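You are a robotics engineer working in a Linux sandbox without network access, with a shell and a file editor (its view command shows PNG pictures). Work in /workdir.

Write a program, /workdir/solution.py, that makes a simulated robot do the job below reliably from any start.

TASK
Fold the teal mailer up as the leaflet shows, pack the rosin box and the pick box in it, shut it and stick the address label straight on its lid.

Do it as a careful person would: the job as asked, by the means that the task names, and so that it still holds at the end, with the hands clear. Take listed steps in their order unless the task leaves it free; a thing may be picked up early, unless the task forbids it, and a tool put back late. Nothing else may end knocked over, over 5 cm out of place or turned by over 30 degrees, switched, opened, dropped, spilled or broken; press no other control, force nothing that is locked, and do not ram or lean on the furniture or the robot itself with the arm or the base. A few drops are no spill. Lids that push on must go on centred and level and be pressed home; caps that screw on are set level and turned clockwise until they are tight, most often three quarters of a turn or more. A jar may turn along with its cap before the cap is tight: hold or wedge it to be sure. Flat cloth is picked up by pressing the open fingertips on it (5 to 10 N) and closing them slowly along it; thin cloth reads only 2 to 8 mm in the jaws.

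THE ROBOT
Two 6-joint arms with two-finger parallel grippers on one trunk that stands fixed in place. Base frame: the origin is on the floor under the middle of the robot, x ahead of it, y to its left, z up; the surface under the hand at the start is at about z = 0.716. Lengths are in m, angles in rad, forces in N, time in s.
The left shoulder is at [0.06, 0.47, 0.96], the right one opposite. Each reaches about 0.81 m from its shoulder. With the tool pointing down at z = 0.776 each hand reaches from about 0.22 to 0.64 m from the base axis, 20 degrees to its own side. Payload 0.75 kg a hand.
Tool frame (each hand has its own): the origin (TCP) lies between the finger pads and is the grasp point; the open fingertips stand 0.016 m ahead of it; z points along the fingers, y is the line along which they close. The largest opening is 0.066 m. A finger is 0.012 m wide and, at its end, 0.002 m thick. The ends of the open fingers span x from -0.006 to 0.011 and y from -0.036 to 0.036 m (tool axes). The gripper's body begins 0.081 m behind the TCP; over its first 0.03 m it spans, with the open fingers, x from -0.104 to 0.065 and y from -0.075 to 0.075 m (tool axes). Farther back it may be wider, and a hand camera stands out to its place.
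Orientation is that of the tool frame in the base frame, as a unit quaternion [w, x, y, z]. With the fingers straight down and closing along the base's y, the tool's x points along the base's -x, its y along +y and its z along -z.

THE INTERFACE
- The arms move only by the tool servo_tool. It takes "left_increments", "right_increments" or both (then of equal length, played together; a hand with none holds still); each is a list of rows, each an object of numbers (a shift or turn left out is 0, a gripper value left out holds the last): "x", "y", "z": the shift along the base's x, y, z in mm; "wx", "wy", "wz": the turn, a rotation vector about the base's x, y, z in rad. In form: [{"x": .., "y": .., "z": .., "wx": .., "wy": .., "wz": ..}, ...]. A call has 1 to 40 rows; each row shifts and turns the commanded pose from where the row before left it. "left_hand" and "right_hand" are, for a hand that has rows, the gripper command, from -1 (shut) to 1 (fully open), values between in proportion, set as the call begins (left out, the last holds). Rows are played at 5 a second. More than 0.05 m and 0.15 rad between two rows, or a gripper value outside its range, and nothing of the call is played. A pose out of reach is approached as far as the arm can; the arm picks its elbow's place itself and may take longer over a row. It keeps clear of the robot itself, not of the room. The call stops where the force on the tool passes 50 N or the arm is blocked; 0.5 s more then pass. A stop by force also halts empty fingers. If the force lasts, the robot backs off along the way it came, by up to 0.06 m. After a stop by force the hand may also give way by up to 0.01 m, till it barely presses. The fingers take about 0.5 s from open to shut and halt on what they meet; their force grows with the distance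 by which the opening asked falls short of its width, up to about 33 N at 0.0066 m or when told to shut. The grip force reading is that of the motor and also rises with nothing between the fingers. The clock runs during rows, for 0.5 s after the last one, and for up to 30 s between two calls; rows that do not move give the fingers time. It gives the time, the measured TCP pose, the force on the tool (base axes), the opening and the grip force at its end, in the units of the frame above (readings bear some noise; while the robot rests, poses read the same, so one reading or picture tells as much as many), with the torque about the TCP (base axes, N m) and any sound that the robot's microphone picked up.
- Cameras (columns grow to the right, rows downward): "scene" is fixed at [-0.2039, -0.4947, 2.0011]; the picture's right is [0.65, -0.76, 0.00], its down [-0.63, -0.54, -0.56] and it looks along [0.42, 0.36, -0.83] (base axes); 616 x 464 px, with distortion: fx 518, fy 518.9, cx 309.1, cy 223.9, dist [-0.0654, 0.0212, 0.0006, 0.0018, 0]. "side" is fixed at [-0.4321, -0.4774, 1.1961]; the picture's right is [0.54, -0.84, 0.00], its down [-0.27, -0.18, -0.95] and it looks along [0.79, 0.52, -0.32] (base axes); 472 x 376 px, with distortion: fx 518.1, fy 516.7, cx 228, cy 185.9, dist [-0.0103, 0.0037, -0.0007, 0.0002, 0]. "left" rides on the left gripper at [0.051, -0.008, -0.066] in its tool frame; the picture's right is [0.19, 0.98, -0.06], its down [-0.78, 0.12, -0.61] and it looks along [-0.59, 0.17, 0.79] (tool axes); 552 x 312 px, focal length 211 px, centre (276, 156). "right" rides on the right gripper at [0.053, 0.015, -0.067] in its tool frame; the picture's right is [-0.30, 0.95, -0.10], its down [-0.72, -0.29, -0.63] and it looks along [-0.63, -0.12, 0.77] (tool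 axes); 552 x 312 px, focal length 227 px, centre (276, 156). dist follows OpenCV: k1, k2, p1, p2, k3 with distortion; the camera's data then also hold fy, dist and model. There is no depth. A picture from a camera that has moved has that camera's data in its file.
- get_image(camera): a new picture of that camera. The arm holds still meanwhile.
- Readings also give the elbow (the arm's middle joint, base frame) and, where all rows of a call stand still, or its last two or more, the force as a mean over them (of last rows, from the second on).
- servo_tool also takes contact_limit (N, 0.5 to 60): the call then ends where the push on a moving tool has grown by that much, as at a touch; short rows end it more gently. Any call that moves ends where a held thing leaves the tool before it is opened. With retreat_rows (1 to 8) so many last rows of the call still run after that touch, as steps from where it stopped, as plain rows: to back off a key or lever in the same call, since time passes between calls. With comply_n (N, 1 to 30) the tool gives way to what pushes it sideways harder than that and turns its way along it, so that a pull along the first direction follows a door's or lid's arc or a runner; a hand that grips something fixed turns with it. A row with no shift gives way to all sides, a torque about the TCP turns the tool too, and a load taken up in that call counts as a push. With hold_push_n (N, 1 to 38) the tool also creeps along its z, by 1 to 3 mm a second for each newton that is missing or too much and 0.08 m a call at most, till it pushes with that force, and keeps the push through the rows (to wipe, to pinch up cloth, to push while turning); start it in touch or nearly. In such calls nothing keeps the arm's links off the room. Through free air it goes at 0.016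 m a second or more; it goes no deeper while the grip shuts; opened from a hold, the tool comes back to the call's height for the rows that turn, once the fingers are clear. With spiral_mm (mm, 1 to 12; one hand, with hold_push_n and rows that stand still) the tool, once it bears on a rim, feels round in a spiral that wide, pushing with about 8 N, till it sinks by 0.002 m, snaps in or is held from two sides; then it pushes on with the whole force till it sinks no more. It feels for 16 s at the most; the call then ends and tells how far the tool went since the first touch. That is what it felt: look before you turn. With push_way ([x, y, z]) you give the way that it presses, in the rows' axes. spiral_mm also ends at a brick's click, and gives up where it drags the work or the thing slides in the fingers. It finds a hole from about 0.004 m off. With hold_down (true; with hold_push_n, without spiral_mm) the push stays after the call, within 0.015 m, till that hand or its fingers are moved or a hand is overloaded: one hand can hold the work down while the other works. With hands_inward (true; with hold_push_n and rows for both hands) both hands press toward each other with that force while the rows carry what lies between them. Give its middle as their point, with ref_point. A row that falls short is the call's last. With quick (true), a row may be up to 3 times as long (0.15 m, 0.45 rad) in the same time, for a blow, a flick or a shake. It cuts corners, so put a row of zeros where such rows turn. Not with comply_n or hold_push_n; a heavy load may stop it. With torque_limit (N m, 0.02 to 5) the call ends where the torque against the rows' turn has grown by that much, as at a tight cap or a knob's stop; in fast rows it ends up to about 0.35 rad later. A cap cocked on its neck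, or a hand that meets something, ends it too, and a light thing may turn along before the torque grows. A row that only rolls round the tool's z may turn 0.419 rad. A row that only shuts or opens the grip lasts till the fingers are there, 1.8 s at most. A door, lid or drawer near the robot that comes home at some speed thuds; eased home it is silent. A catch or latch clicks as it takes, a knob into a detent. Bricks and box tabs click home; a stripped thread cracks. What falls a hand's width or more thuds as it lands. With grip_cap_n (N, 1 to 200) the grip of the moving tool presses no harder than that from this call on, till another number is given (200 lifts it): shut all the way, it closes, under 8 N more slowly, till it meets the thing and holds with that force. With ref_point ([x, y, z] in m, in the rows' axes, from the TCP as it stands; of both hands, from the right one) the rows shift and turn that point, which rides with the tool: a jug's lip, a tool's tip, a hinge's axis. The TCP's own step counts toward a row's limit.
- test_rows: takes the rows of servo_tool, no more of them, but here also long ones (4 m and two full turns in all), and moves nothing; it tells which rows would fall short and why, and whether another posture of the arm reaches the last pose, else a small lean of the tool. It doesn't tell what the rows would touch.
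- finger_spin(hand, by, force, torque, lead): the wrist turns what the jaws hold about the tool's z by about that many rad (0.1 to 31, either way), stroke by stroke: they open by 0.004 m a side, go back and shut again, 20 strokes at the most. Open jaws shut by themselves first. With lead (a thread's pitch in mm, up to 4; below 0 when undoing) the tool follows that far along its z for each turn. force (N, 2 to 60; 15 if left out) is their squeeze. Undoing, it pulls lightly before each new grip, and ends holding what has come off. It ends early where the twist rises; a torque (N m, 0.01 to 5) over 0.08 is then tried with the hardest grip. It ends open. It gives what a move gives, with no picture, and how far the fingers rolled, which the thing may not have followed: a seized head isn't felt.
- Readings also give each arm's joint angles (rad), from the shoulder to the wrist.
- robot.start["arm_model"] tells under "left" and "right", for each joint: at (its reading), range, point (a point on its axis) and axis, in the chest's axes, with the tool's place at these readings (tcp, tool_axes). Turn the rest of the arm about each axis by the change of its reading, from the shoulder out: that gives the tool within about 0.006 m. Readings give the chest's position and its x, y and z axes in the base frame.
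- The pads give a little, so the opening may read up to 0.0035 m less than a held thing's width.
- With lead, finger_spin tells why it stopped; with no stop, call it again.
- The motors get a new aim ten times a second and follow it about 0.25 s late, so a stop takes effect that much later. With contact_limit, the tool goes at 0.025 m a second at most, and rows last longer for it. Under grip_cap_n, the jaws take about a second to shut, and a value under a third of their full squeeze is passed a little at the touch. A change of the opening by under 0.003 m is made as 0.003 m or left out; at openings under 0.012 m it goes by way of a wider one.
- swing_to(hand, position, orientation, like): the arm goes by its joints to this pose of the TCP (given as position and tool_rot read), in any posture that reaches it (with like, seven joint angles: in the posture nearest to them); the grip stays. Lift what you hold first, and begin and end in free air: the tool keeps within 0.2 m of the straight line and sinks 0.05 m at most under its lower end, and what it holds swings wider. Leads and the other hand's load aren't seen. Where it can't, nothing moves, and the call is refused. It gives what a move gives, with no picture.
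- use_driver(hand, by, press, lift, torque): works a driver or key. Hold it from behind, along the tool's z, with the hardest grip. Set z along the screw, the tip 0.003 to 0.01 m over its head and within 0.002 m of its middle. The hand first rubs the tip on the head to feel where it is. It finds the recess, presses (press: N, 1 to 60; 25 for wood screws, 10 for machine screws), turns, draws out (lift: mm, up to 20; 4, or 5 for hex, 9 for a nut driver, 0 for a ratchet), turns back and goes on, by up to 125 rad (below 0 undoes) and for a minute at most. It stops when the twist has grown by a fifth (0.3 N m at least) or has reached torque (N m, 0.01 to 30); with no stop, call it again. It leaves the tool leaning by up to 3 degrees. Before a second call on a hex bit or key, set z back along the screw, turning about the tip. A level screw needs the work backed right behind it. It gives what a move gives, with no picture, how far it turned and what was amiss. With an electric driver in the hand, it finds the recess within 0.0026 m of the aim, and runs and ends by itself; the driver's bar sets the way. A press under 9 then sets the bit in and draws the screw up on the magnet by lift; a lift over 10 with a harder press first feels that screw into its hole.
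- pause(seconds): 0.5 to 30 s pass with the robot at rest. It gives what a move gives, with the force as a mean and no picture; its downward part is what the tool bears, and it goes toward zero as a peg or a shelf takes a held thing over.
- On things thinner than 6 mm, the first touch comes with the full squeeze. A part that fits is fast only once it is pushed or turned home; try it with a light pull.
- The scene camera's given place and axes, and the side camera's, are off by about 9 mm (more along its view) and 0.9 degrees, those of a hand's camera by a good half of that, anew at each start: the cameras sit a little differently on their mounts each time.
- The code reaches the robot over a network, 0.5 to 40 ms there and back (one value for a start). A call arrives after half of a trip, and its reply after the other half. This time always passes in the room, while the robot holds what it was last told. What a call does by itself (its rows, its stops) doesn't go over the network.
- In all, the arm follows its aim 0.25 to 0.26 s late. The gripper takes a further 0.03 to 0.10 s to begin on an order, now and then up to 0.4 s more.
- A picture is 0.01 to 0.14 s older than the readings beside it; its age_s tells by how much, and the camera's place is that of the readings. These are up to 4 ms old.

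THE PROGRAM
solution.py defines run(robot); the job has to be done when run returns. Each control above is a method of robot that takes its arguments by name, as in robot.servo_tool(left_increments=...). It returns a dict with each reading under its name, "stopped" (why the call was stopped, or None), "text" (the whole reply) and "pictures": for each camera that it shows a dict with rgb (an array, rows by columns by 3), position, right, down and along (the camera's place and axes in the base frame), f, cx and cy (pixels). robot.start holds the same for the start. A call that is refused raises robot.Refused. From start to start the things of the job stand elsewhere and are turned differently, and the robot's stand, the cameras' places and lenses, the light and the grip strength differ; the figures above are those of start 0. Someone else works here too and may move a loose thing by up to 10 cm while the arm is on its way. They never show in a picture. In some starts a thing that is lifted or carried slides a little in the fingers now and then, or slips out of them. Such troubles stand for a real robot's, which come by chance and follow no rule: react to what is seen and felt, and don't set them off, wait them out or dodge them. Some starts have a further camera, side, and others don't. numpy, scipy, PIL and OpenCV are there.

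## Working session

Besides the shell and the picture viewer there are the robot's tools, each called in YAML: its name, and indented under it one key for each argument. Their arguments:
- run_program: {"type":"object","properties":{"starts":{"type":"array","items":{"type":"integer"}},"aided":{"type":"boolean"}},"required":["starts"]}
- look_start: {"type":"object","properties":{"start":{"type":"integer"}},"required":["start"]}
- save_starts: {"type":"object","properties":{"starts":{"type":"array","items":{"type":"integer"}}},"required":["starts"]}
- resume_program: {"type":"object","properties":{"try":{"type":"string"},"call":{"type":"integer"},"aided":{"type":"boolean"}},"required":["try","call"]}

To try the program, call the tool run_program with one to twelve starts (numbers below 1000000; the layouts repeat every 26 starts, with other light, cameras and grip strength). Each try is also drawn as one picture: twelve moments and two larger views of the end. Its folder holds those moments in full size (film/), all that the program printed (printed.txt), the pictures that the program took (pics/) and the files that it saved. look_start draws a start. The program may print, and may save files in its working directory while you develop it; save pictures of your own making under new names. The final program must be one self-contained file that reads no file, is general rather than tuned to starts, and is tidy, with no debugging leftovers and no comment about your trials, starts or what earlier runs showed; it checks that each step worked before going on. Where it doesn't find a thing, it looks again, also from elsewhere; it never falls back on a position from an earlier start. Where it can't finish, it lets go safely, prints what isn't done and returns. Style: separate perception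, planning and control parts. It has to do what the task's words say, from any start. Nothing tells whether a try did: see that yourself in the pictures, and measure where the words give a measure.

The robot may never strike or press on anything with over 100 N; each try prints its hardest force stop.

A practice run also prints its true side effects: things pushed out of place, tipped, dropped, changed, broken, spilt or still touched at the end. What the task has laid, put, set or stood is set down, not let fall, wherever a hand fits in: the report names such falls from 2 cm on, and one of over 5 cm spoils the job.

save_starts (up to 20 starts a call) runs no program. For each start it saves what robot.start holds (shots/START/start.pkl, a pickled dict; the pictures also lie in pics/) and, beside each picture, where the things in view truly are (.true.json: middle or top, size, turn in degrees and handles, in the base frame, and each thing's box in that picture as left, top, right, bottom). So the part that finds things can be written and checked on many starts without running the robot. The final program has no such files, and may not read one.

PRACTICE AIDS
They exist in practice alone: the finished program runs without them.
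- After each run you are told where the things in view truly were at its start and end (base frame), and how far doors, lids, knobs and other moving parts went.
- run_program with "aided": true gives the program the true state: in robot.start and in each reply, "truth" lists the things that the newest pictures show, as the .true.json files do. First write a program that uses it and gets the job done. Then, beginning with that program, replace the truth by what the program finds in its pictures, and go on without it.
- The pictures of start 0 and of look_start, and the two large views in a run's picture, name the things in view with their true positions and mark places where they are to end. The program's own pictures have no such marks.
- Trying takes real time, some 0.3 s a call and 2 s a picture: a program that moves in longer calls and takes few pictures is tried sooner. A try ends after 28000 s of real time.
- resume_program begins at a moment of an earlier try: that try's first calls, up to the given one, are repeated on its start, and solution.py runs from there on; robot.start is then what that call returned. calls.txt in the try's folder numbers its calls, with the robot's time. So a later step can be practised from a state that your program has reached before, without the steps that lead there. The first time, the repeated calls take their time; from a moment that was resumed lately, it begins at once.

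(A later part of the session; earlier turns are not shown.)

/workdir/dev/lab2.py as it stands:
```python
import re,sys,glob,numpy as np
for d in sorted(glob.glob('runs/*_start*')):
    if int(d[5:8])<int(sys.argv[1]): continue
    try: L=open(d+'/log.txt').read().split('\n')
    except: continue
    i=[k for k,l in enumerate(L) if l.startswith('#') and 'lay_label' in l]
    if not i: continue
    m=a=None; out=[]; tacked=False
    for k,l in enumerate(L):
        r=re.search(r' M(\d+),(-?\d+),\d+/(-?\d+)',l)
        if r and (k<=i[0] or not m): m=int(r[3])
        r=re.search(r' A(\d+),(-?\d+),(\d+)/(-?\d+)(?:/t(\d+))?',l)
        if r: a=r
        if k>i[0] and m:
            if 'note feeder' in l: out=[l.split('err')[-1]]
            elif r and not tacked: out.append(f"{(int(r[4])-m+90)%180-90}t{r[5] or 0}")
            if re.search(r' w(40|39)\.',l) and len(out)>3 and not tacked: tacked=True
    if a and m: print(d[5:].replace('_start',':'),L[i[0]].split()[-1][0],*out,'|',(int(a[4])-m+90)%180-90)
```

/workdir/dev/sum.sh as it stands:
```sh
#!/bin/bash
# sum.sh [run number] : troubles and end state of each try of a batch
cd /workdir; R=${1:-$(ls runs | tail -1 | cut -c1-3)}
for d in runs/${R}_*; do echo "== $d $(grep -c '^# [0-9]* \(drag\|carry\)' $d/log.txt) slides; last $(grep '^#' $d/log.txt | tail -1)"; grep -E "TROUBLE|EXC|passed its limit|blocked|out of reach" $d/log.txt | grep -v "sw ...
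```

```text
A try to roll the left side wall in went wrong: the tabs did not click into their slots.
A try to roll the left side wall in went wrong: the tabs did not click into their slots.
A try to roll the left side wall in went wrong: the tabs did not click into their slots.
A try to roll the left side wall in went wrong: the tabs did not click into their slots.

start 265: the program ran to its end; ended at 1279 s after 620 calls; force stops 0; side effects: none; picture: runs/117_start265/film.png
truly, at the start (base frame, m): teal mailer middle [0.323, -0.123, 0.714], turned -99.0 degrees; rosin box middle [0.356, 0.168, 0.724], turned -96.0 degrees; teal mailer inside top [0.327, -0.124, 0.716], turned -99.0 degrees; pick box middle [0.46, 0.108, 0.723], turned -180.0 degrees; address label middle [0.248, -0.436, 0.788], turned -95.0 degrees; teal mailer right lid wing middle [0.474, -0.254, 0.714], turned to 0.0 degrees (shut 90.0, open 0.0); teal mailer right back ear middle [0.389, -0.249, 0.714], turned to 0.0 degrees (shut 90.0, open 0.0); teal mailer left wall top middle [0.349, 0.035, 0.714], turned to 0.0 degrees (shut 90.0, open 0.0); teal mailer left outer wall middle [0.343, 0.0, 0.714], turned to -0.0 degrees (shut 90.0, open 0.0); teal mailer left inner wall middle [0.354, 0.069, 0.714], turned to 0.0 degrees (shut 90.0, open 0.0); label feeder middle [0.288, -0.44, 0.75], turned -95.0 degrees; teal mailer left back ear middle [0.424, -0.024, 0.714], turned to 0.0 degrees (shut 90.0, open 0.0); teal mailer left front ear middle [0.258, 0.002, 0.714], turned to -0.0 degrees (shut 90.0, open 0.0); teal mailer right inner wall middle [0.293, -0.315, 0.714], turned to 0.0 degrees (shut 90.0, open 0.0); teal mailer right wall top middle [0.298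, -0.281, 0.714], turned to 0.0 degrees (shut 90.0, open 0.0); teal mailer right outer wall middle [0.304, -0.247, 0.714], turned to -0.0 degrees (shut 90.0, open 0.0)
truly, at the end (base frame, m): address label middle [0.388, -0.018, 0.777], turned -87.0 degrees; teal mailer left wall top middle [0.387, 0.091, 0.777], turned to 93.2 degrees (shut 90.0, open 0.0); teal mailer right wall top middle [0.389, -0.09, 0.777], turned to 93.2 degrees (shut 90.0, open 0.0); teal mailer left outer wall middle [0.387, 0.094, 0.746], turned to 89.6 degrees (shut 90.0, open 0.0); teal mailer right outer wall middle [0.389, -0.093, 0.746], turned to 89.6 degrees (shut 90.0, open 0.0); teal mailer left inner wall middle [0.387, 0.087, 0.746], turned to 86.2 degrees (shut 90.0, open 0.0); teal mailer left lid wing middle [0.388, 0.081, 0.752], turned to 92.4 degrees (shut 90.0, open 0.0); teal mailer right inner wall middle [0.389, -0.086, 0.746], turned to 86.1 degrees (shut 90.0, open 0.0); teal mailer right lid wing middle [0.39, -0.081, 0.752], turned to 92.4 degrees (shut 90.0, open 0.0); label feeder middle [0.324, -0.441, 0.75], turned -82.0 degrees; teal mailer lid middle [0.388, 0.0, 0.775], turned to 91.5 degrees (shut 90.0, open 0.0); teal mailer front wall middle [0.334, 0.0, 0.745], turned to 89.4 degrees (shut 90.0, open 0.0); mailer leaflet middle [0.659, 0.377, 0.845], turned -89.0 degrees
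truly, parts that move: teal mailer right lid wing turns from 90 (shut) to 0 (open) degrees: 0 at the start, -1.3 to 165.8 on the way, 92.4 at the end; teal mailer right back ear turns from 90 (shut) to 0 (open) degrees: 0 at the start, -31 to 166.1 on the way, 89.6 at the end; teal mailer left wall top turns from 90 (shut) to 0 (open) degrees: 0 at the start, -0.4 to 97.1 on the way, 93.2 at the end; teal mailer left outer wall turns from 90 (shut) to 0 (open) degrees: -0 at the start, -0.1 to 90.5 on the way, 89.6 at the end; teal mailer left inner wall turns from 90 (shut) to 0 (open) degrees: 0 at the start, -0.1 to 113.5 on the way, 86.2 at the end; teal mailer left back ear turns from 90 (shut) to 0 (open) degrees: 0 at the start, -33.6 to 166 on the way, 89.5 at the end; teal mailer left front ear turns from 90 (shut) to 0 (open) degrees: -0 at the start, -32.7 to 165 on the way, 90.1 at the end; teal mailer right inner wall turns from 90 (shut) to 0 (open) degrees: 0 at the start, -0.1 to 112.4 on the way, 86.1 at the end

start 268: the program ran to its end; ended at 1318 s after 641 calls; force stops 0; side effects: none; picture: runs/117_start268/film.png
truly, at the start (base frame, m): teal mailer middle [0.265, -0.049, 0.721], turned -104.0 degrees; rosin box middle [0.261, 0.267, 0.731], turned -84.0 degrees; teal mailer inside top [0.269, -0.05, 0.722], turned -104.0 degrees; pick box middle [0.373, 0.245, 0.729], turned -114.0 degrees; address label middle [0.306, -0.379, 0.795], turned -82.0 degrees; teal mailer left wall top middle [0.305, 0.106, 0.721], turned to 0.0 degrees (shut 90.0, open 0.0); teal mailer left inner wall middle [0.314, 0.139, 0.721], turned to 0.0 degrees (shut 90.0, open 0.0); teal mailer left outer wall middle [0.296, 0.072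, 0.721], turned to -0.0 degrees (shut 90.0, open 0.0); teal mailer left back ear middle [0.375, 0.04, 0.721], turned to 0.0 degrees (shut 90.0, open 0.0); teal mailer left front ear middle [0.212, 0.082, 0.721], turned to -0.0 degrees (shut 90.0, open 0.0); teal mailer left lid wing middle [0.456, 0.011, 0.721], turned to 0.0 degrees (shut 90.0, open 0.0); teal mailer right back ear middle [0.318, -0.18, 0.721], turned to 0.0 degrees (shut 90.0, open 0.0); teal mailer back wall middle [0.348, -0.07, 0.721], turned to -0.0 degrees (shut 90.0, open 0.0); teal mailer right outer wall middle [0.234, -0.17, 0.721], turned to -0.0 degrees (shut 90.0, open 0.0); teal mailer right lid wing middle [0.403, -0.193, 0.721], turned to 0.0 degrees (shut 90.0, open 0.0); teal mailer right wall top middle [0.225, -0.204, 0.721], turned to 0.0 degrees (shut 90.0, open 0.0)
truly, at the end (base frame, m): address label middle [0.392, -0.008, 0.783], turned -89.0 degrees; teal mailer left wall top middle [0.393, 0.097, 0.784], turned to 93.2 degrees (shut 90.0, open 0.0); teal mailer right wall top middle [0.392, -0.083, 0.784], turned to 93.4 degrees (shut 90.0, open 0.0); label feeder middle [0.346, -0.373, 0.757], turned -82.0 degrees; teal mailer left outer wall middle [0.393, 0.101, 0.753], turned to 89.6 degrees (shut 90.0, open 0.0); teal mailer right outer wall middle [0.392, -0.086, 0.753], turned to 89.6 degrees (shut 90.0, open 0.0); teal mailer left inner wall middle [0.393, 0.093, 0.753], turned to 86.2 degrees (shut 90.0, open 0.0); teal mailer left lid wing middle [0.394, 0.088, 0.759], turned to 91.6 degrees (shut 90.0, open 0.0); teal mailer right inner wall middle [0.392, -0.079, 0.753], turned to 85.9 degrees (shut 90.0, open 0.0); teal mailer right lid wing middle [0.393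, -0.074, 0.759], turned to 93.3 degrees (shut 90.0, open 0.0); teal mailer lid middle [0.393, 0.007, 0.782], turned to 91.5 degrees (shut 90.0, open 0.0); teal mailer front wall middle [0.338, 0.007, 0.752], turned to 89.4 degrees (shut 90.0, open 0.0); mailer leaflet middle [0.575, 0.477, 0.852], turned -82.0 degrees
truly, parts that move: teal mailer left wall top turns from 90 (shut) to 0 (open) degrees: 0 at the start, -0.2 to 95.1 on the way, 93.2 at the end; teal mailer left inner wall turns from 90 (shut) to 0 (open) degrees: 0 at the start, -0.1 to 119.1 on the way, 86.2 at the end; teal mailer left outer wall turns from 90 (shut) to 0 (open) degrees: -0 at the start, -0.1 to 91.3 on the way, 89.6 at the end; teal mailer left back ear turns from 90 (shut) to 0 (open) degrees: 0 at the start, -35.2 to 165.7 on the way, 89.5 at the end; teal mailer left front ear turns from 90 (shut) to 0 (open) degrees: -0 at the start, -10.8 to 164.5 on the way, 89.5 at the end; teal mailer left lid wing turns from 90 (shut) to 0 (open) degrees: 0 at the start, 0 to 164.5 on the way, 91.6 at the end; teal mailer right back ear turns from 90 (shut) to 0 (open) degrees: 0 at the start, -32.5 to 165.6 on the way, 89.5 at the end; teal mailer back wall turns from 90 (shut) to 0 (open) degrees: -0 at the start, -0 to 141.6 on the way, 91 at the end

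start 269: the program ran to its end; ended at 1540 s after 751 calls; force stops 0; side effects: none; picture: runs/117_start269/film.png
truly, at the start (base frame, m): teal mailer middle [0.273, -0.071, 0.731], turned -81.0 degrees; rosin box middle [0.26, 0.251, 0.741], turned -62.0 degrees; teal mailer inside top [0.277, -0.071, 0.733], turned -81.0 degrees; pick box middle [0.383, 0.3, 0.739], turned 56.0 degrees; address label middle [0.334, -0.361, 0.805], turned -89.0 degrees; teal mailer left lid wing middle [0.424, 0.059, 0.731], turned to 0.0 degrees (shut 90.0, open 0.0); teal mailer left back ear middle [0.338, 0.054, 0.731], turned to 0.0 degrees (shut 90.0, open 0.0); teal mailer left inner wall middle [0.242, 0.12, 0.731], turned to 0.0 degrees (shut 90.0, open 0.0); teal mailer left wall top middle [0.248, 0.086, 0.731], turned to 0.0 degrees (shut 90.0, open 0.0); teal mailer left outer wall middle [0.253, 0.052, 0.731], turned to -0.0 degrees (shut 90.0, open 0.0); teal mailer lid middle [0.44, -0.045, 0.731], turned to -0.0 degrees (shut 90.0, open 0.0); teal mailer back wall middle [0.357, -0.058, 0.731], turned to -0.0 degrees (shut 90.0, open 0.0); teal mailer tuck flap middle [0.519, -0.032, 0.731], turned to -0.0 degrees (shut 90.0, open 0.0); teal mailer left front ear middle [0.172, 0.028, 0.731], turned to -0.0 degrees (shut 90.0, open 0.0); teal mailer right back ear middle [0.374, -0.17, 0.731], turned to 0.0 degrees (shut 90.0, open 0.0); teal mailer right outer wall middle [0.292, -0.195, 0.731], turned to -0.0 degrees (shut 90.0, open 0.0)
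truly, at the end (base frame, m): address label middle [0.395, 0.008, 0.794], turned -88.0 degrees; teal mailer left wall top middle [0.396, 0.116, 0.794], turned to 93.2 degrees (shut 90.0, open 0.0); teal mailer right wall top middle [0.397, -0.065, 0.794], turned to 93.9 degrees (shut 90.0, open 0.0); teal mailer right outer wall middle [0.397, -0.068, 0.763], turned to 89.6 degrees (shut 90.0, open 0.0); teal mailer left outer wall middle [0.396, 0.119, 0.763], turned to 89.6 degrees (shut 90.0, open 0.0); teal mailer left inner wall middle [0.396, 0.112, 0.763], turned to 86.2 degrees (shut 90.0, open 0.0); teal mailer right inner wall middle [0.397, -0.061, 0.763], turned to 85.5 degrees (shut 90.0, open 0.0); teal mailer left lid wing middle [0.398, 0.107, 0.769], turned to 92.3 degrees (shut 90.0, open 0.0); teal mailer right lid wing middle [0.399, -0.056, 0.769], turned to 91.7 degrees (shut 90.0, open 0.0); label feeder middle [0.374, -0.36, 0.767], turned -89.0 degrees; teal mailer lid middle [0.397, 0.026, 0.792], turned to 91.5 degrees (shut 90.0, open 0.0); teal mailer front wall middle [0.342, 0.025, 0.762], turned to 89.4 degrees (shut 90.0, open 0.0); teal mailer back wall middle [0.45, 0.026, 0.763], turned to 91.0 degrees (shut 90.0, open 0.0); mailer leaflet middle [0.575, 0.49, 0.862], turned -78.0 degrees
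truly, parts that move: teal mailer left lid wing turns from 90 (shut) to 0 (open) degrees: 0 at the start, -14 to 165.8 on the way, 92.3 at the end; teal mailer left back ear turns from 90 (shut) to 0 (open) degrees: 0 at the start, -32.8 to 166.9 on the way, 89.5 at the end; teal mailer left inner wall turns from 90 (shut) to 0 (open) degrees: 0 at the start, 0 to 111.5 on the way, 86.2 at the end; teal mailer left wall top turns from 90 (shut) to 0 (open) degrees: 0 at the start, -0.2 to 95 on the way, 93.2 at the end; teal mailer left outer wall turns from 90 (shut) to 0 (open) degrees: -0 at the start, -0.1 to 91.1 on the way, 89.6 at the end; teal mailer lid turns from 90 (shut) to 0 (open) degrees: -0 at the start, -3.8 to 91.5 on the way, 91.5 at the end; teal mailer back wall turns from 90 (shut) to 0 (open) degrees: -0 at the start, -0 to 149.3 on the way, 91 at the end; teal mailer tuck flap turns from 90 (shut) to 0 (open) degrees: -0 at the start, -0 to 124.5 on the way, 88.1 at the end
A try to raise the front wall went wrong: the holding hand met something on its way down.
A try to fold the back wall went wrong: the mailer has moved.

start 271: the program ran to its end; ended at 1241 s after 597 calls; force stops 0; side effects: none; picture: runs/117_start271/film.png
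truly, at the start (base frame, m): teal mailer middle [0.294, -0.059, 0.724], turned -71.0 degrees; rosin box middle [0.319, 0.177, 0.733], turned -129.0 degrees; teal mailer inside top [0.298, -0.058, 0.726], turned -71.0 degrees; pick box middle [0.415, 0.198, 0.733], turned 173.0 degrees; address label middle [0.317, -0.439, 0.798], turned -86.0 degrees; teal mailer right wall top middle [0.345, -0.21, 0.724], turned to 0.0 degrees (shut 90.0, open 0.0); teal mailer right inner wall middle [0.356, -0.243, 0.724], turned to 0.0 degrees (shut 90.0, open 0.0); teal mailer right outer wall middle [0.334, -0.177, 0.724], turned to -0.0 degrees (shut 90.0, open 0.0); teal mailer right back ear middle [0.41, -0.14, 0.724], turned to 0.0 degrees (shut 90.0, open 0.0); teal mailer right front ear middle [0.251, -0.194, 0.724], turned to -0.0 degrees (shut 90.0, open 0.0); teal mailer left outer wall middle [0.254, 0.06, 0.724], turned to -0.0 degrees (shut 90.0, open 0.0); teal mailer left wall top middle [0.243, 0.093, 0.724], turned to 0.0 degrees (shut 90.0, open 0.0); teal mailer left back ear middle [0.338, 0.076, 0.724], turned to 0.0 degrees (shut 90.0, open 0.0); teal mailer left inner wall middle [0.232, 0.125, 0.724], turned to 0.0 degrees (shut 90.0, open 0.0); teal mailer left front ear middle [0.178, 0.022, 0.724], turned to -0.0 degrees (shut 90.0, open 0.0); label feeder middle [0.357, -0.437, 0.76], turned -86.0 degrees
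truly, at the end (base frame, m): teal mailer middle [0.374, -0.048, 0.724], turned -91.0 degrees; rosin box middle [0.32, 0.364, 0.733], turned -129.0 degrees; teal mailer inside top [0.378, -0.048, 0.726], turned -91.0 degrees; pick box middle [0.479, 0.346, 0.733], turned 174.0 degrees; address label middle [0.317, -0.439, 0.798], turned -86.0 degrees; teal mailer left inner wall middle [0.376, 0.104, 0.769], turned to 92.8 degrees (shut 90.0, open 0.0); teal mailer left wall top middle [0.376, 0.11, 0.739], turned to 1.5 degrees (shut 90.0, open 0.0); teal mailer right inner wall middle [0.372, -0.242, 0.725], turned to -0.1 degrees (shut 90.0, open 0.0); teal mailer right lid wing middle [0.433, -0.154, 0.84], turned to 1.2 degrees (shut 90.0, open 0.0); teal mailer left lid wing middle [0.436, 0.057, 0.84], turned to 0.7 degrees (shut 90.0, open 0.0); teal mailer left front ear middle [0.338, 0.047, 0.759], turned to 78.1 degrees (shut 90.0, open 0.0); teal mailer right wall top middle [0.373, -0.208, 0.724], turned to 0.9 degrees (shut 90.0, open 0.0); teal mailer right front ear middle [0.336, -0.136, 0.759], turned to 93.3 degrees (shut 90.0, open 0.0); teal mailer left outer wall middle [0.376, 0.076, 0.731], turned to 12.7 degrees (shut 90.0, open 0.0); teal mailer right outer wall middle [0.373, -0.173, 0.724], turned to -0.0 degrees (shut 90.0, open 0.0); label feeder middle [0.357, -0.437, 0.76], turned -86.0 degrees
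truly, parts that move: teal mailer right wall top turns from 90 (shut) to 0 (open) degrees: 0 at the start, 0 to 1 on the way, 0.9 at the end; teal mailer right inner wall turns from 90 (shut) to 0 (open) degrees: 0 at the start, -0.1 to 0.2 on the way, -0.1 at the end; teal mailer right outer wall turns from 90 (shut) to 0 (open) degrees: -0 at the start, -0.1 to 4.1 on the way, -0 at the end; teal mailer right back ear turns from 90 (shut) to 0 (open) degrees: 0 at the start, -31.5 to 166.2 on the way, 94.2 at the end; teal mailer right front ear turns from 90 (shut) to 0 (open) degrees: -0 at the start, -28.9 to 165.6 on the way, 93.3 at the end; teal mailer left outer wall turns from 90 (shut) to 0 (open) degrees: -0 at the start, -0.1 to 52.5 on the way, 12.7 at the end; teal mailer left wall top turns from 90 (shut) to 0 (open) degrees: 0 at the start, -0.5 to 13 on the way, 1.5 at the end; teal mailer left back ear turns from 90 (shut) to 0 (open) degrees: 0 at the start, -33.8 to 166.7 on the way, 94 at the end
A try to roll the left side wall in went wrong: the tabs did not click into their slots.
A try to roll the left side wall in went wrong: the side wall has slipped off the finger.
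A try to roll the left side wall in went wrong: the side wall has slipped off the finger.
A try to roll the left side wall in went wrong: the side wall has slipped off the finger.
A try to roll the left side wall in went wrong: the mailer has moved.

start 275: the program ran to its end; ended at 1490 s after 725 calls; force stops 0; side effects: none; picture: runs/117_start275/film.png
truly, at the start (base frame, m): teal mailer middle [0.317, 0.053, 0.721], turned -80.0 degrees; rosin box middle [0.318, 0.337, 0.731], turned -92.0 degrees; teal mailer inside top [0.321, 0.054, 0.722], turned -80.0 degrees; pick box middle [0.402, 0.335, 0.73], turned -68.0 degrees; address label middle [0.465, -0.295, 0.794], turned -60.0 degrees; teal mailer right outer wall middle [0.339, -0.07, 0.721], turned to -0.0 degrees (shut 90.0, open 0.0); teal mailer right wall top middle [0.345, -0.104, 0.721], turned to 0.0 degrees (shut 90.0, open 0.0); teal mailer right inner wall middle [0.351, -0.138, 0.721], turned to 0.0 degrees (shut 90.0, open 0.0); teal mailer right back ear middle [0.42, -0.044, 0.721], turned to 0.0 degrees (shut 90.0, open 0.0); teal mailer right front ear middle [0.255, -0.073, 0.721], turned to -0.0 degrees (shut 90.0, open 0.0); teal mailer back wall middle [0.402, 0.068, 0.721], turned to -0.0 degrees (shut 90.0, open 0.0); teal mailer right lid wing middle [0.503, -0.02, 0.721], turned to 0.0 degrees (shut 90.0, open 0.0); teal mailer front wall middle [0.233, 0.038, 0.721], turned to 0.0 degrees (shut 90.0, open 0.0); teal mailer lid middle [0.484, 0.083, 0.721], turned to -0.0 degrees (shut 90.0, open 0.0); label feeder middle [0.5, -0.275, 0.757], turned -60.0 degrees; teal mailer left back ear middle [0.38, 0.18, 0.721], turned to 0.0 degrees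 (shut 90.0, open 0.0)
truly, at the end (base frame, m): address label middle [0.403, 0.027, 0.783], turned -89.0 degrees; teal mailer left wall top middle [0.401, 0.136, 0.783], turned to 93.2 degrees (shut 90.0, open 0.0); teal mailer right wall top middle [0.403, -0.044, 0.783], turned to 93.8 degrees (shut 90.0, open 0.0); teal mailer left outer wall middle [0.401, 0.139, 0.752], turned to 89.6 degrees (shut 90.0, open 0.0); teal mailer right outer wall middle [0.403, -0.048, 0.752], turned to 89.6 degrees (shut 90.0, open 0.0); teal mailer left inner wall middle [0.401, 0.132, 0.752], turned to 86.1 degrees (shut 90.0, open 0.0); teal mailer left lid wing middle [0.403, 0.127, 0.758], turned to 91.6 degrees (shut 90.0, open 0.0); teal mailer right inner wall middle [0.403, -0.041, 0.752], turned to 85.5 degrees (shut 90.0, open 0.0); teal mailer right lid wing middle [0.405, -0.034, 0.758], turned to 94.2 degrees (shut 90.0, open 0.0); label feeder middle [0.5, -0.275, 0.757], turned -60.0 degrees; teal mailer lid middle [0.403, 0.046, 0.781], turned to 91.5 degrees (shut 90.0, open 0.0); teal mailer front wall middle [0.348, 0.045, 0.752], turned to 89.4 degrees (shut 90.0, open 0.0); mailer leaflet middle [0.568, 0.617, 0.852], turned -88.0 degrees
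truly, parts that move: teal mailer right outer wall turns from 90 (shut) to 0 (open) degrees: -0 at the start, -0.1 to 90.5 on the way, 89.6 at the end; teal mailer right wall top turns from 90 (shut) to 0 (open) degrees: 0 at the start, -0.2 to 98.4 on the way, 93.8 at the end; teal mailer right inner wall turns from 90 (shut) to 0 (open) degrees: 0 at the start, -0.1 to 118.4 on the way, 85.5 at the end; teal mailer right back ear turns from 90 (shut) to 0 (open) degrees: 0 at the start, -34.9 to 165.5 on the way, 89.5 at the end; teal mailer right front ear turns from 90 (shut) to 0 (open) degrees: -0 at the start, -17.7 to 166.6 on the way, 89.5 at the end; teal mailer back wall turns from 90 (shut) to 0 (open) degrees: -0 at the start, -0 to 149.7 on the way, 91 at the end; teal mailer right lid wing turns from 90 (shut) to 0 (open) degrees: 0 at the start, -14.3 to 166.3 on the way, 94.2 at the end; teal mailer front wall turns from 90 (shut) to 0 (open) degrees: 0 at the start, 0 to 144.5 on the way, 89.4 at the end
A try to raise the back wall went wrong: the back crease is at -1 degrees.
A try to pack the pick box went wrong: a move was cut short.

start 276: the program ran to its end; ended at 528 s after 284 calls; force stops 0; side effects: none; picture: runs/117_start276/film.png
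truly, at the start (base frame, m): teal mailer middle [0.231, -0.013, 0.719], turned -82.0 degrees; rosin box middle [0.252, 0.286, 0.73], turned -102.0 degrees; teal mailer inside top [0.235, -0.013, 0.721], turned -82.0 degrees; pick box middle [0.386, 0.302, 0.728], turned -65.0 degrees; address label middle [0.385, -0.311, 0.793], turned -92.0 degrees; teal mailer right lid wing middle [0.413, -0.095, 0.719], turned to 0.0 degrees (shut 90.0, open 0.0); mailer leaflet middle [0.555, 0.497, 0.851], turned -92.0 degrees; teal mailer right back ear middle [0.33, -0.115, 0.719], turned to 0.0 degrees (shut 90.0, open 0.0); label feeder middle [0.425, -0.312, 0.755], turned -92.0 degrees; teal mailer right wall top middle [0.253, -0.172, 0.719], turned to 0.0 degrees (shut 90.0, open 0.0); teal mailer right outer wall middle [0.248, -0.137, 0.719], turned to -0.0 degrees (shut 90.0, open 0.0); teal mailer lid middle [0.399, 0.009, 0.719], turned to -0.0 degrees (shut 90.0, open 0.0); teal mailer right inner wall middle [0.257, -0.206, 0.719], turned to 0.0 degrees (shut 90.0, open 0.0); teal mailer back wall middle [0.316, -0.002, 0.719], turned to -0.0 degrees (shut 90.0, open 0.0); teal mailer tuck flap middle [0.479, 0.02, 0.719], turned to -0.0 degrees (shut 90.0, open 0.0); teal mailer left lid wing middle [0.385, 0.113, 0.719], turned to 0.0 degrees (shut 90.0, open 0.0)
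truly, at the end (base frame, m): teal mailer middle [0.231, -0.013, 0.719], turned -82.0 degrees; rosin box middle [0.252, 0.286, 0.73], turned -102.0 degrees; teal mailer inside top [0.235, -0.013, 0.721], turned -82.0 degrees; pick box middle [0.483, 0.327, 0.728], turned -71.0 degrees; address label middle [0.385, -0.311, 0.793], turned -92.0 degrees; teal mailer right inner wall middle [0.257, -0.206, 0.719], turned to 0.0 degrees (shut 90.0, open 0.0); teal mailer left inner wall middle [0.205, 0.179, 0.719], turned to 0.0 degrees (shut 90.0, open 0.0); teal mailer right wall top middle [0.253, -0.172, 0.719], turned to 0.0 degrees (shut 90.0, open 0.0); teal mailer left wall top middle [0.21, 0.145, 0.719], turned to 0.0 degrees (shut 90.0, open 0.0); teal mailer right front ear middle [0.163, -0.137, 0.719], turned to -0.0 degrees (shut 90.0, open 0.0); teal mailer left front ear middle [0.133, 0.088, 0.719], turned to -0.0 degrees (shut 90.0, open 0.0); teal mailer right outer wall middle [0.248, -0.137, 0.719], turned to -0.0 degrees (shut 90.0, open 0.0); teal mailer left outer wall middle [0.215, 0.11, 0.719], turned to -0.0 degrees (shut 90.0, open 0.0); teal mailer right back ear middle [0.33, -0.115, 0.719], turned to 0.0 degrees (shut 90.0, open 0.0); teal mailer left back ear middle [0.299, 0.11, 0.719], turned to 0.0 degrees (shut 90.0, open 0.0); label feeder middle [0.425, -0.312, 0.755], turned -92.0 degrees
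truly, parts that move: teal mailer right lid wing turns from 90 (shut) to 0 (open) degrees: 0 at the start, 0 to 0 on the way, 0 at the end; teal mailer right back ear turns from 90 (shut) to 0 (open) degrees: 0 at the start, 0 to 0 on the way, 0 at the end; teal mailer right wall top turns from 90 (shut) to 0 (open) degrees: 0 at the start, 0 to 0 on the way, 0 at the end; teal mailer right outer wall turns from 90 (shut) to 0 (open) degrees: -0 at the start, -0 to -0 on the way, -0 at the end; teal mailer lid turns from 90 (shut) to 0 (open) degrees: -0 at the start, -0 to -0 on the way, -0 at the end; teal mailer right inner wall turns from 90 (shut) to 0 (open) degrees: 0 at the start, 0 to 0 on the way, 0 at the end; teal mailer back wall turns from 90 (shut) to 0 (open) degrees: -0 at the start, -0 to -0 on the way, -0 at the end; teal mailer tuck flap turns from 90 (shut) to 0 (open) degrees: -0 at the start, -0 to -0 on the way, -0 at the end
A try to raise the back wall went wrong: a move was cut short.
A try to raise the back wall went wrong: a move was cut short.
A try to raise the back wall went wrong: a move was cut short.
A try to raise the back wall went wrong: a move was cut short.
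A try to raise the back wall went wrong: a move was cut short.

start 277: the program ran to its end; ended at 1501 s after 737 calls; force stops 0; side effects: none; picture: runs/117_start277/film.png
truly, at the start (base frame, m): teal mailer middle [0.377, -0.029, 0.73], turned -56.0 degrees; rosin box middle [0.295, 0.254, 0.74], turned -51.0 degrees; teal mailer inside top [0.381, -0.027, 0.732], turned -56.0 degrees; pick box middle [0.448, 0.273, 0.738], turned -120.0 degrees; address label middle [0.337, -0.305, 0.804], turned -101.0 degrees; teal mailer left wall top middle [0.288, 0.104, 0.73], turned to 0.0 degrees (shut 90.0, open 0.0); teal mailer left inner wall middle [0.269, 0.132, 0.73], turned to 0.0 degrees (shut 90.0, open 0.0); teal mailer right front ear middle [0.371, -0.17, 0.73], turned to -0.0 degrees (shut 90.0, open 0.0); teal mailer left outer wall middle [0.307, 0.075, 0.73], turned to -0.0 degrees (shut 90.0, open 0.0); teal mailer left back ear middle [0.384, 0.112, 0.73], turned to 0.0 degrees (shut 90.0, open 0.0); teal mailer front wall middle [0.307, -0.077, 0.73], turned to 0.0 degrees (shut 90.0, open 0.0); label feeder middle [0.376, -0.312, 0.766], turned -101.0 degrees; teal mailer right outer wall middle [0.447, -0.133, 0.73], turned to -0.0 degrees (shut 90.0, open 0.0); teal mailer left lid wing middle [0.459, 0.153, 0.73], turned to 0.0 degrees (shut 90.0, open 0.0); teal mailer left front ear middle [0.244, 0.018, 0.73], turned to -0.0 degrees (shut 90.0, open 0.0); teal mailer right wall top middle [0.466, -0.162, 0.73], turned to 0.0 degrees (shut 90.0, open 0.0)
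truly, at the end (base frame, m): address label middle [0.389, 0.028, 0.793], turned -87.0 degrees; teal mailer left wall top middle [0.385, 0.135, 0.793], turned to 93.1 degrees (shut 90.0, open 0.0); teal mailer right wall top middle [0.393, -0.046, 0.793], turned to 93.2 degrees (shut 90.0, open 0.0); label feeder middle [0.377, -0.311, 0.766], turned -102.0 degrees; teal mailer left outer wall middle [0.384, 0.138, 0.762], turned to 89.6 degrees (shut 90.0, open 0.0); teal mailer right outer wall middle [0.393, -0.049, 0.762], turned to 89.6 degrees (shut 90.0, open 0.0); teal mailer left inner wall middle [0.385, 0.131, 0.762], turned to 86.3 degrees (shut 90.0, open 0.0); teal mailer left lid wing middle [0.386, 0.125, 0.768], turned to 93.8 degrees (shut 90.0, open 0.0); teal mailer right inner wall middle [0.393, -0.042, 0.762], turned to 86.1 degrees (shut 90.0, open 0.0); teal mailer right lid wing middle [0.394, -0.036, 0.768], turned to 93.9 degrees (shut 90.0, open 0.0); teal mailer lid middle [0.389, 0.044, 0.791], turned to 91.5 degrees (shut 90.0, open 0.0); teal mailer front wall middle [0.334, 0.042, 0.761], turned to 89.4 degrees (shut 90.0, open 0.0); teal mailer back wall middle [0.442, 0.047, 0.762], turned to 91.0 degrees (shut 90.0, open 0.0); mailer leaflet middle [0.589, 0.523, 0.861], turned -78.0 degrees
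truly, parts that move: teal mailer left wall top turns from 90 (shut) to 0 (open) degrees: 0 at the start, -0.5 to 95.1 on the way, 93.1 at the end; teal mailer left inner wall turns from 90 (shut) to 0 (open) degrees: 0 at the start, 0 to 115.5 on the way, 86.3 at the end; teal mailer right front ear turns from 90 (shut) to 0 (open) degrees: -0 at the start, -60.7 to 165.4 on the way, 89.5 at the end; teal mailer left outer wall turns from 90 (shut) to 0 (open) degrees: -0 at the start, -14 to 90.6 on the way, 89.6 at the end; teal mailer left back ear turns from 90 (shut) to 0 (open) degrees: 0 at the start, -31.7 to 172 on the way, 89.6 at the end; teal mailer front wall turns from 90 (shut) to 0 (open) degrees: 0 at the start, 0 to 157.1 on the way, 89.4 at the end; teal mailer right outer wall turns from 90 (shut) to 0 (open) degrees: -0 at the start, -0.1 to 90.5 on the way, 89.6 at the end; teal mailer left lid wing turns from 90 (shut) to 0 (open) degrees: 0 at the start, -16.3 to 166.9 on the way, 93.8 at the end
A try to raise the front wall went wrong: the holding hand met something on its way down.
A try to fold the back wall went wrong: the mailer has moved.

start 278: the program ran to its end; ended at 1082 s after 548 calls; force stops 0; side effects: none; picture: runs/117_start278/film.png
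truly, at the start (base frame, m): teal mailer middle [0.282, 0.036, 0.713], turned -102.0 degrees; rosin box middle [0.249, 0.34, 0.723], turned -72.0 degrees; teal mailer inside top [0.286, 0.036, 0.714], turned -102.0 degrees; pick box middle [0.372, 0.293, 0.721], turned 106.0 degrees; address label middle [0.27, -0.323, 0.786], turned -83.0 degrees; teal mailer right back ear middle [0.34, -0.093, 0.713], turned to 0.0 degrees (shut 90.0, open 0.0); teal mailer back wall middle [0.366, 0.018, 0.713], turned to -0.0 degrees (shut 90.0, open 0.0); teal mailer right lid wing middle [0.426, -0.102, 0.713], turned to 0.0 degrees (shut 90.0, open 0.0); teal mailer lid middle [0.448, 0.0, 0.713], turned to -0.0 degrees (shut 90.0, open 0.0); teal mailer right outer wall middle [0.256, -0.086, 0.713], turned to -0.0 degrees (shut 90.0, open 0.0); teal mailer right wall top middle [0.248, -0.12, 0.713], turned to 0.0 degrees (shut 90.0, open 0.0); teal mailer right inner wall middle [0.241, -0.153, 0.713], turned to 0.0 degrees (shut 90.0, open 0.0); teal mailer tuck flap middle [0.526, -0.017, 0.713], turned to -0.0 degrees (shut 90.0, open 0.0); teal mailer left back ear middle [0.389, 0.13, 0.713], turned to 0.0 degrees (shut 90.0, open 0.0); teal mailer right front ear middle [0.176, -0.057, 0.713], turned to -0.0 degrees (shut 90.0, open 0.0); teal mailer front wall middle [0.199, 0.054, 0.713], turned to 0.0 degrees (shut 90.0, open 0.0)
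truly, at the end (base frame, m): teal mailer middle [0.379, 0.059, 0.713], turned -96.0 degrees; rosin box middle [0.249, 0.34, 0.723], turned -72.0 degrees; teal mailer inside top [0.383, 0.058, 0.714], turned -96.0 degrees; pick box middle [0.367, 0.363, 0.721], turned 106.0 degrees; address label middle [0.269, -0.334, 0.786], turned -89.0 degrees; teal mailer left wall top middle [0.394, 0.19, 0.766], turned to 36.2 degrees (shut 90.0, open 0.0); teal mailer left inner wall middle [0.391, 0.161, 0.778], turned to 75.6 degrees (shut 90.0, open 0.0); teal mailer right inner wall middle [0.357, -0.134, 0.717], turned to 3.9 degrees (shut 90.0, open 0.0); teal mailer left lid wing middle [0.451, 0.156, 0.828], turned to 0.6 degrees (shut 90.0, open 0.0); teal mailer right lid wing middle [0.428, -0.053, 0.828], turned to 0.6 degrees (shut 90.0, open 0.0); teal mailer left outer wall middle [0.392, 0.171, 0.737], turned to 51.6 degrees (shut 90.0, open 0.0); teal mailer right wall top middle [0.361, -0.1, 0.713], turned to 3.1 degrees (shut 90.0, open 0.0); teal mailer left front ear middle [0.359, 0.152, 0.743], turned to 89.4 degrees (shut 90.0, open 0.0); teal mailer right front ear middle [0.339, -0.026, 0.743], turned to 93.2 degrees (shut 90.0, open 0.0); teal mailer right outer wall middle [0.365, -0.066, 0.713], turned to -0.0 degrees (shut 90.0, open 0.0); teal mailer left back ear middle [0.421, 0.145, 0.744], turned to 87.9 degrees (shut 90.0, open 0.0)
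truly, parts that move: teal mailer right back ear turns from 90 (shut) to 0 (open) degrees: 0 at the start, -32.5 to 169 on the way, 95.4 at the end; teal mailer back wall turns from 90 (shut) to 0 (open) degrees: -0 at the start, -0 to 149.5 on the way, 86.2 at the end; teal mailer right lid wing turns from 90 (shut) to 0 (open) degrees: 0 at the start, -1.3 to 1.5 on the way, 0.6 at the end; teal mailer lid turns from 90 (shut) to 0 (open) degrees: -0 at the start, -1.8 to 1.5 on the way, 0.6 at the end; teal mailer right outer wall turns from 90 (shut) to 0 (open) degrees: -0 at the start, -13.7 to 1.5 on the way, -0 at the end; teal mailer right wall top turns from 90 (shut) to 0 (open) degrees: 0 at the start, 0 to 10.4 on the way, 3.1 at the end; teal mailer right inner wall turns from 90 (shut) to 0 (open) degrees: 0 at the start, -0.1 to 16.8 on the way, 3.9 at the end; teal mailer tuck flap turns from 90 (shut) to 0 (open) degrees: -0 at the start, -0 to -0 on the way, 0 at the end
A try to roll the left side wall in went wrong: the tabs did not click into their slots.
A try to roll the left side wall in went wrong: the tabs did not click into their slots.
A try to roll the left side wall in went wrong: the tabs did not click into their slots.
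A try to roll the left side wall in went wrong: a hand cannot reach where it has to go.
A try to roll the left side wall in went wrong: a hand cannot reach where it has to go.

start 283: the program ran to its end; ended at 1261 s after 610 calls; force stops 0; side effects: none; picture: runs/117_start283/film.png
truly, at the start (base frame, m): teal mailer middle [0.343, 0.006, 0.727], turned -114.0 degrees; rosin box middle [0.415, 0.316, 0.736], turned -117.0 degrees; teal mailer inside top [0.346, 0.005, 0.728], turned -114.0 degrees; pick box middle [0.513, 0.281, 0.735], turned 27.0 degrees; address label middle [0.234, -0.259, 0.801], turned -119.0 degrees; teal mailer right outer wall middle [0.292, -0.108, 0.727], turned to -0.0 degrees (shut 90.0, open 0.0); teal mailer right front ear middle [0.22, -0.064, 0.727], turned to -0.0 degrees (shut 90.0, open 0.0); teal mailer front wall middle [0.265, 0.041, 0.727], turned to 0.0 degrees (shut 90.0, open 0.0); teal mailer right wall top middle [0.278, -0.14, 0.727], turned to 0.0 degrees (shut 90.0, open 0.0); teal mailer right back ear middle [0.373, -0.132, 0.727], turned to 0.0 degrees (shut 90.0, open 0.0); teal mailer right inner wall middle [0.264, -0.171, 0.727], turned to 0.0 degrees (shut 90.0, open 0.0); teal mailer back wall middle [0.421, -0.028, 0.727], turned to -0.0 degrees (shut 90.0, open 0.0); teal mailer left front ear middle [0.312, 0.144, 0.727], turned to -0.0 degrees (shut 90.0, open 0.0); teal mailer left outer wall middle [0.393, 0.121, 0.727], turned to -0.0 degrees (shut 90.0, open 0.0); label feeder middle [0.27, -0.279, 0.763], turned -119.0 degrees; teal mailer right lid wing middle [0.455, -0.158, 0.727], turned to 0.0 degrees (shut 90.0, open 0.0)
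truly, at the end (base frame, m): address label middle [0.411, 0.003, 0.79], turned -92.0 degrees; label feeder middle [0.269, -0.279, 0.763], turned -119.0 degrees; teal mailer right wall top middle [0.41, -0.07, 0.79], turned to 93.4 degrees (shut 90.0, open 0.0); teal mailer left wall top middle [0.414, 0.11, 0.79], turned to 93.0 degrees (shut 90.0, open 0.0); teal mailer right outer wall middle [0.409, -0.073, 0.759], turned to 89.6 degrees (shut 90.0, open 0.0); teal mailer left outer wall middle [0.414, 0.114, 0.759], turned to 89.6 degrees (shut 90.0, open 0.0); teal mailer right inner wall middle [0.41, -0.066, 0.759], turned to 86.0 degrees (shut 90.0, open 0.0); teal mailer right lid wing middle [0.411, -0.061, 0.765], turned to 92.1 degrees (shut 90.0, open 0.0); teal mailer left inner wall middle [0.414, 0.106, 0.759], turned to 86.4 degrees (shut 90.0, open 0.0); teal mailer left lid wing middle [0.415, 0.101, 0.765], turned to 92.4 degrees (shut 90.0, open 0.0); teal mailer lid middle [0.412, 0.02, 0.788], turned to 91.5 degrees (shut 90.0, open 0.0); teal mailer front wall middle [0.357, 0.021, 0.758], turned to 89.4 degrees (shut 90.0, open 0.0); teal mailer back wall middle [0.465, 0.019, 0.759], turned to 91.1 degrees (shut 90.0, open 0.0); mailer leaflet middle [0.747, 0.341, 0.858], turned -98.0 degrees
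truly, parts that move: teal mailer right outer wall turns from 90 (shut) to 0 (open) degrees: -0 at the start, -0.1 to 90.5 on the way, 89.6 at the end; teal mailer right front ear turns from 90 (shut) to 0 (open) degrees: -0 at the start, -65.9 to 172 on the way, 89.5 at the end; teal mailer front wall turns from 90 (shut) to 0 (open) degrees: 0 at the start, 0 to 158.8 on the way, 89.4 at the end; teal mailer right wall top turns from 90 (shut) to 0 (open) degrees: 0 at the start, -0.2 to 95 on the way, 93.4 at the end; teal mailer right back ear turns from 90 (shut) to 0 (open) degrees: 0 at the start, -30.9 to 166.3 on the way, 89.5 at the end; teal mailer right inner wall turns from 90 (shut) to 0 (open) degrees: 0 at the start, -0.2 to 119.3 on the way, 86 at the end; teal mailer back wall turns from 90 (shut) to 0 (open) degrees: -0 at the start, -0 to 149.2 on the way, 91.1 at the end; teal mailer left front ear turns from 90 (shut) to 0 (open) degrees: -0 at the start, -65.9 to 167.5 on the way, 90 at the end
```

```bash
cd /workdir && dev/sum.sh; python3 dev/lab2.py $(ls runs | tail -1 | cut -c1-3)
```

```text
== runs/117_start260 3 slides; last # 595 press_label left
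== runs/117_start261 3 slides; last # 598 press_label left
== runs/117_start264 5 slides; last # 829 press_label left
TROUBLE 331 the tabs did not click into their slots < lock_side fold_side
TROUBLE 387 the tabs did not click into their slots < lock_side fold_side
TROUBLE 443 the tabs did not click into their slots < lock_side fold_side
TROUBLE 499 the tabs did not click into their slots < lock_side fold_side
== runs/117_start265 4 slides; last # 601 press_label left
== runs/117_start268 5 slides; last # 622 press_label left
== runs/117_start269 6 slides; last # 732 press_label left
TROUBLE 201 the holding hand met something on its way down < hold raise_front_wall
TROUBLE 258 the mailer has moved < aim fold_back_wall
== runs/117_start271 5 slides; last # 575 look_around
TROUBLE 339 the tabs did not click into their slots < lock_side fold_side
TROUBLE 389 the side wall has slipped off the finger < roll_side fold_side
TROUBLE 449 the side wall has slipped off the finger < roll_side fold_side
TROUBLE 509 the side wall has slipped off the finger < roll_side fold_side
TROUBLE 567 the mailer has moved < aim pinch
TROUBLE 597 no try to roll the left side wall in has worked < do_next_step work
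EXC Trouble('no try to roll the left side wall in has worked') work>do_next_step>check
== runs/117_start275 5 slides; last # 706 press_label left
TROUBLE 129 the back crease is at -1 degrees < inspect do_next_step
TROUBLE 484 a move was cut short < pack perform
== runs/117_start276 0 slides; last # 266 look_around
70 L -311,8,37 e3,24,-1 | P195,297,760/-101 left hand out of reach, approached as far as the arm can: row 12 (row 12: the arm would meet the
TROUBLE 70 a move was cut short < move_box clear_boxes
115 L -364,15,39 e18,54,1 | P195,350,761/-100 left hand out of reach, approached as far as the arm can: row 11 (row 11: the arm would meet t
TROUBLE 115 a move was cut short < move_box clear_boxes
160 L -314,10,38 e3,41,0 | P195,300,760/-104/t1 left hand out of reach, approached as far as the arm can: row 12 (row 12: the arm would meet
TROUBLE 160 a move was cut short < move_box clear_boxes
205 L -366,17,38 e16,55,-1 | P196,353,761/-102 left hand out of reach, approached as far as the arm can: row 16 (row 16: the arm would meet 
TROUBLE 205 a move was cut short < move_box clear_boxes
== runs/117_start277 5 slides; last # 718 press_label left
TROUBLE 210 the holding hand met something on its way down < hold raise_front_wall
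211 L -122,-99,63 e-5,-5,-77  stopped in row 8 (left hand): the arm was blocked (hand on something outside); the commanded pose is now the m
TROUBLE 212 a move was cut short < back_off recover
TROUBLE 275 the mailer has moved < aim fold_back_wall
== runs/117_start278 3 slides; last # 526 look_around
TROUBLE 323 the tabs did not click into their slots < lock_side fold_side
TROUBLE 381 the tabs did not click into their slots < lock_side fold_side
TROUBLE 438 the tabs did not click into their slots < lock_side fold_side
TROUBLE 478 a hand cannot reach where it has to go < lock_side fold_side
TROUBLE 518 a hand cannot reach where it has to go < lock_side fold_side
TROUBLE 548 no try to roll the left side wall in has worked < do_next_step work
EXC Trouble('no try to roll the left side wall in has worked') work>do_next_step>check
== runs/117_start283 3 slides; last # 591 press_label right
117:260 r  0,0,-1/0 0t0 -2t46 -4t31 -4t14 -4t15 2t14 1t8 | 2
117:261 r  -2,1,2/0 -19t0 -22t46 -4t30 -4t31 -4t14 -4t14 -4t14 -4t14 -4t14 2t13 1t7 | 2
117:264 r  -3,0,2/-0 31t0 33t27 4t33 3t33 1t15 1t15 1t15 3t15 3t15 2t15 1t2 | 1
117:265 r  3,1,4/0 7t0 5t46 -4t31 -4t14 -4t14 -4t14 2t15 2t5 2t4 | 2
117:268 r  0,-4,-1/0 9t0 11t34 1t32 0t15 0t15 1t15 3t15 2t14 1t8 | 2
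117:269 r  2,3,3/0 0t0 2t27 3t31 2t32 0t14 0t14 0t14 2t14 1t2 | 1
117:275 r  -1,2,0/-0 29t0 31t26 3t31 2t31 0t13 0t13 2t13 0t5 | 0
117:277 r  -3,2,-1/0 -15t0 -17t46 -3t31 -4t31 -4t14 -4t14 2t14 0t14 0t8 0t7 | 0
117:283 l  2,2,0/-0 -27t0 -32t51 0t33 0t32 2t15 2t15 2t15 -1t15 0t2 | 0
```

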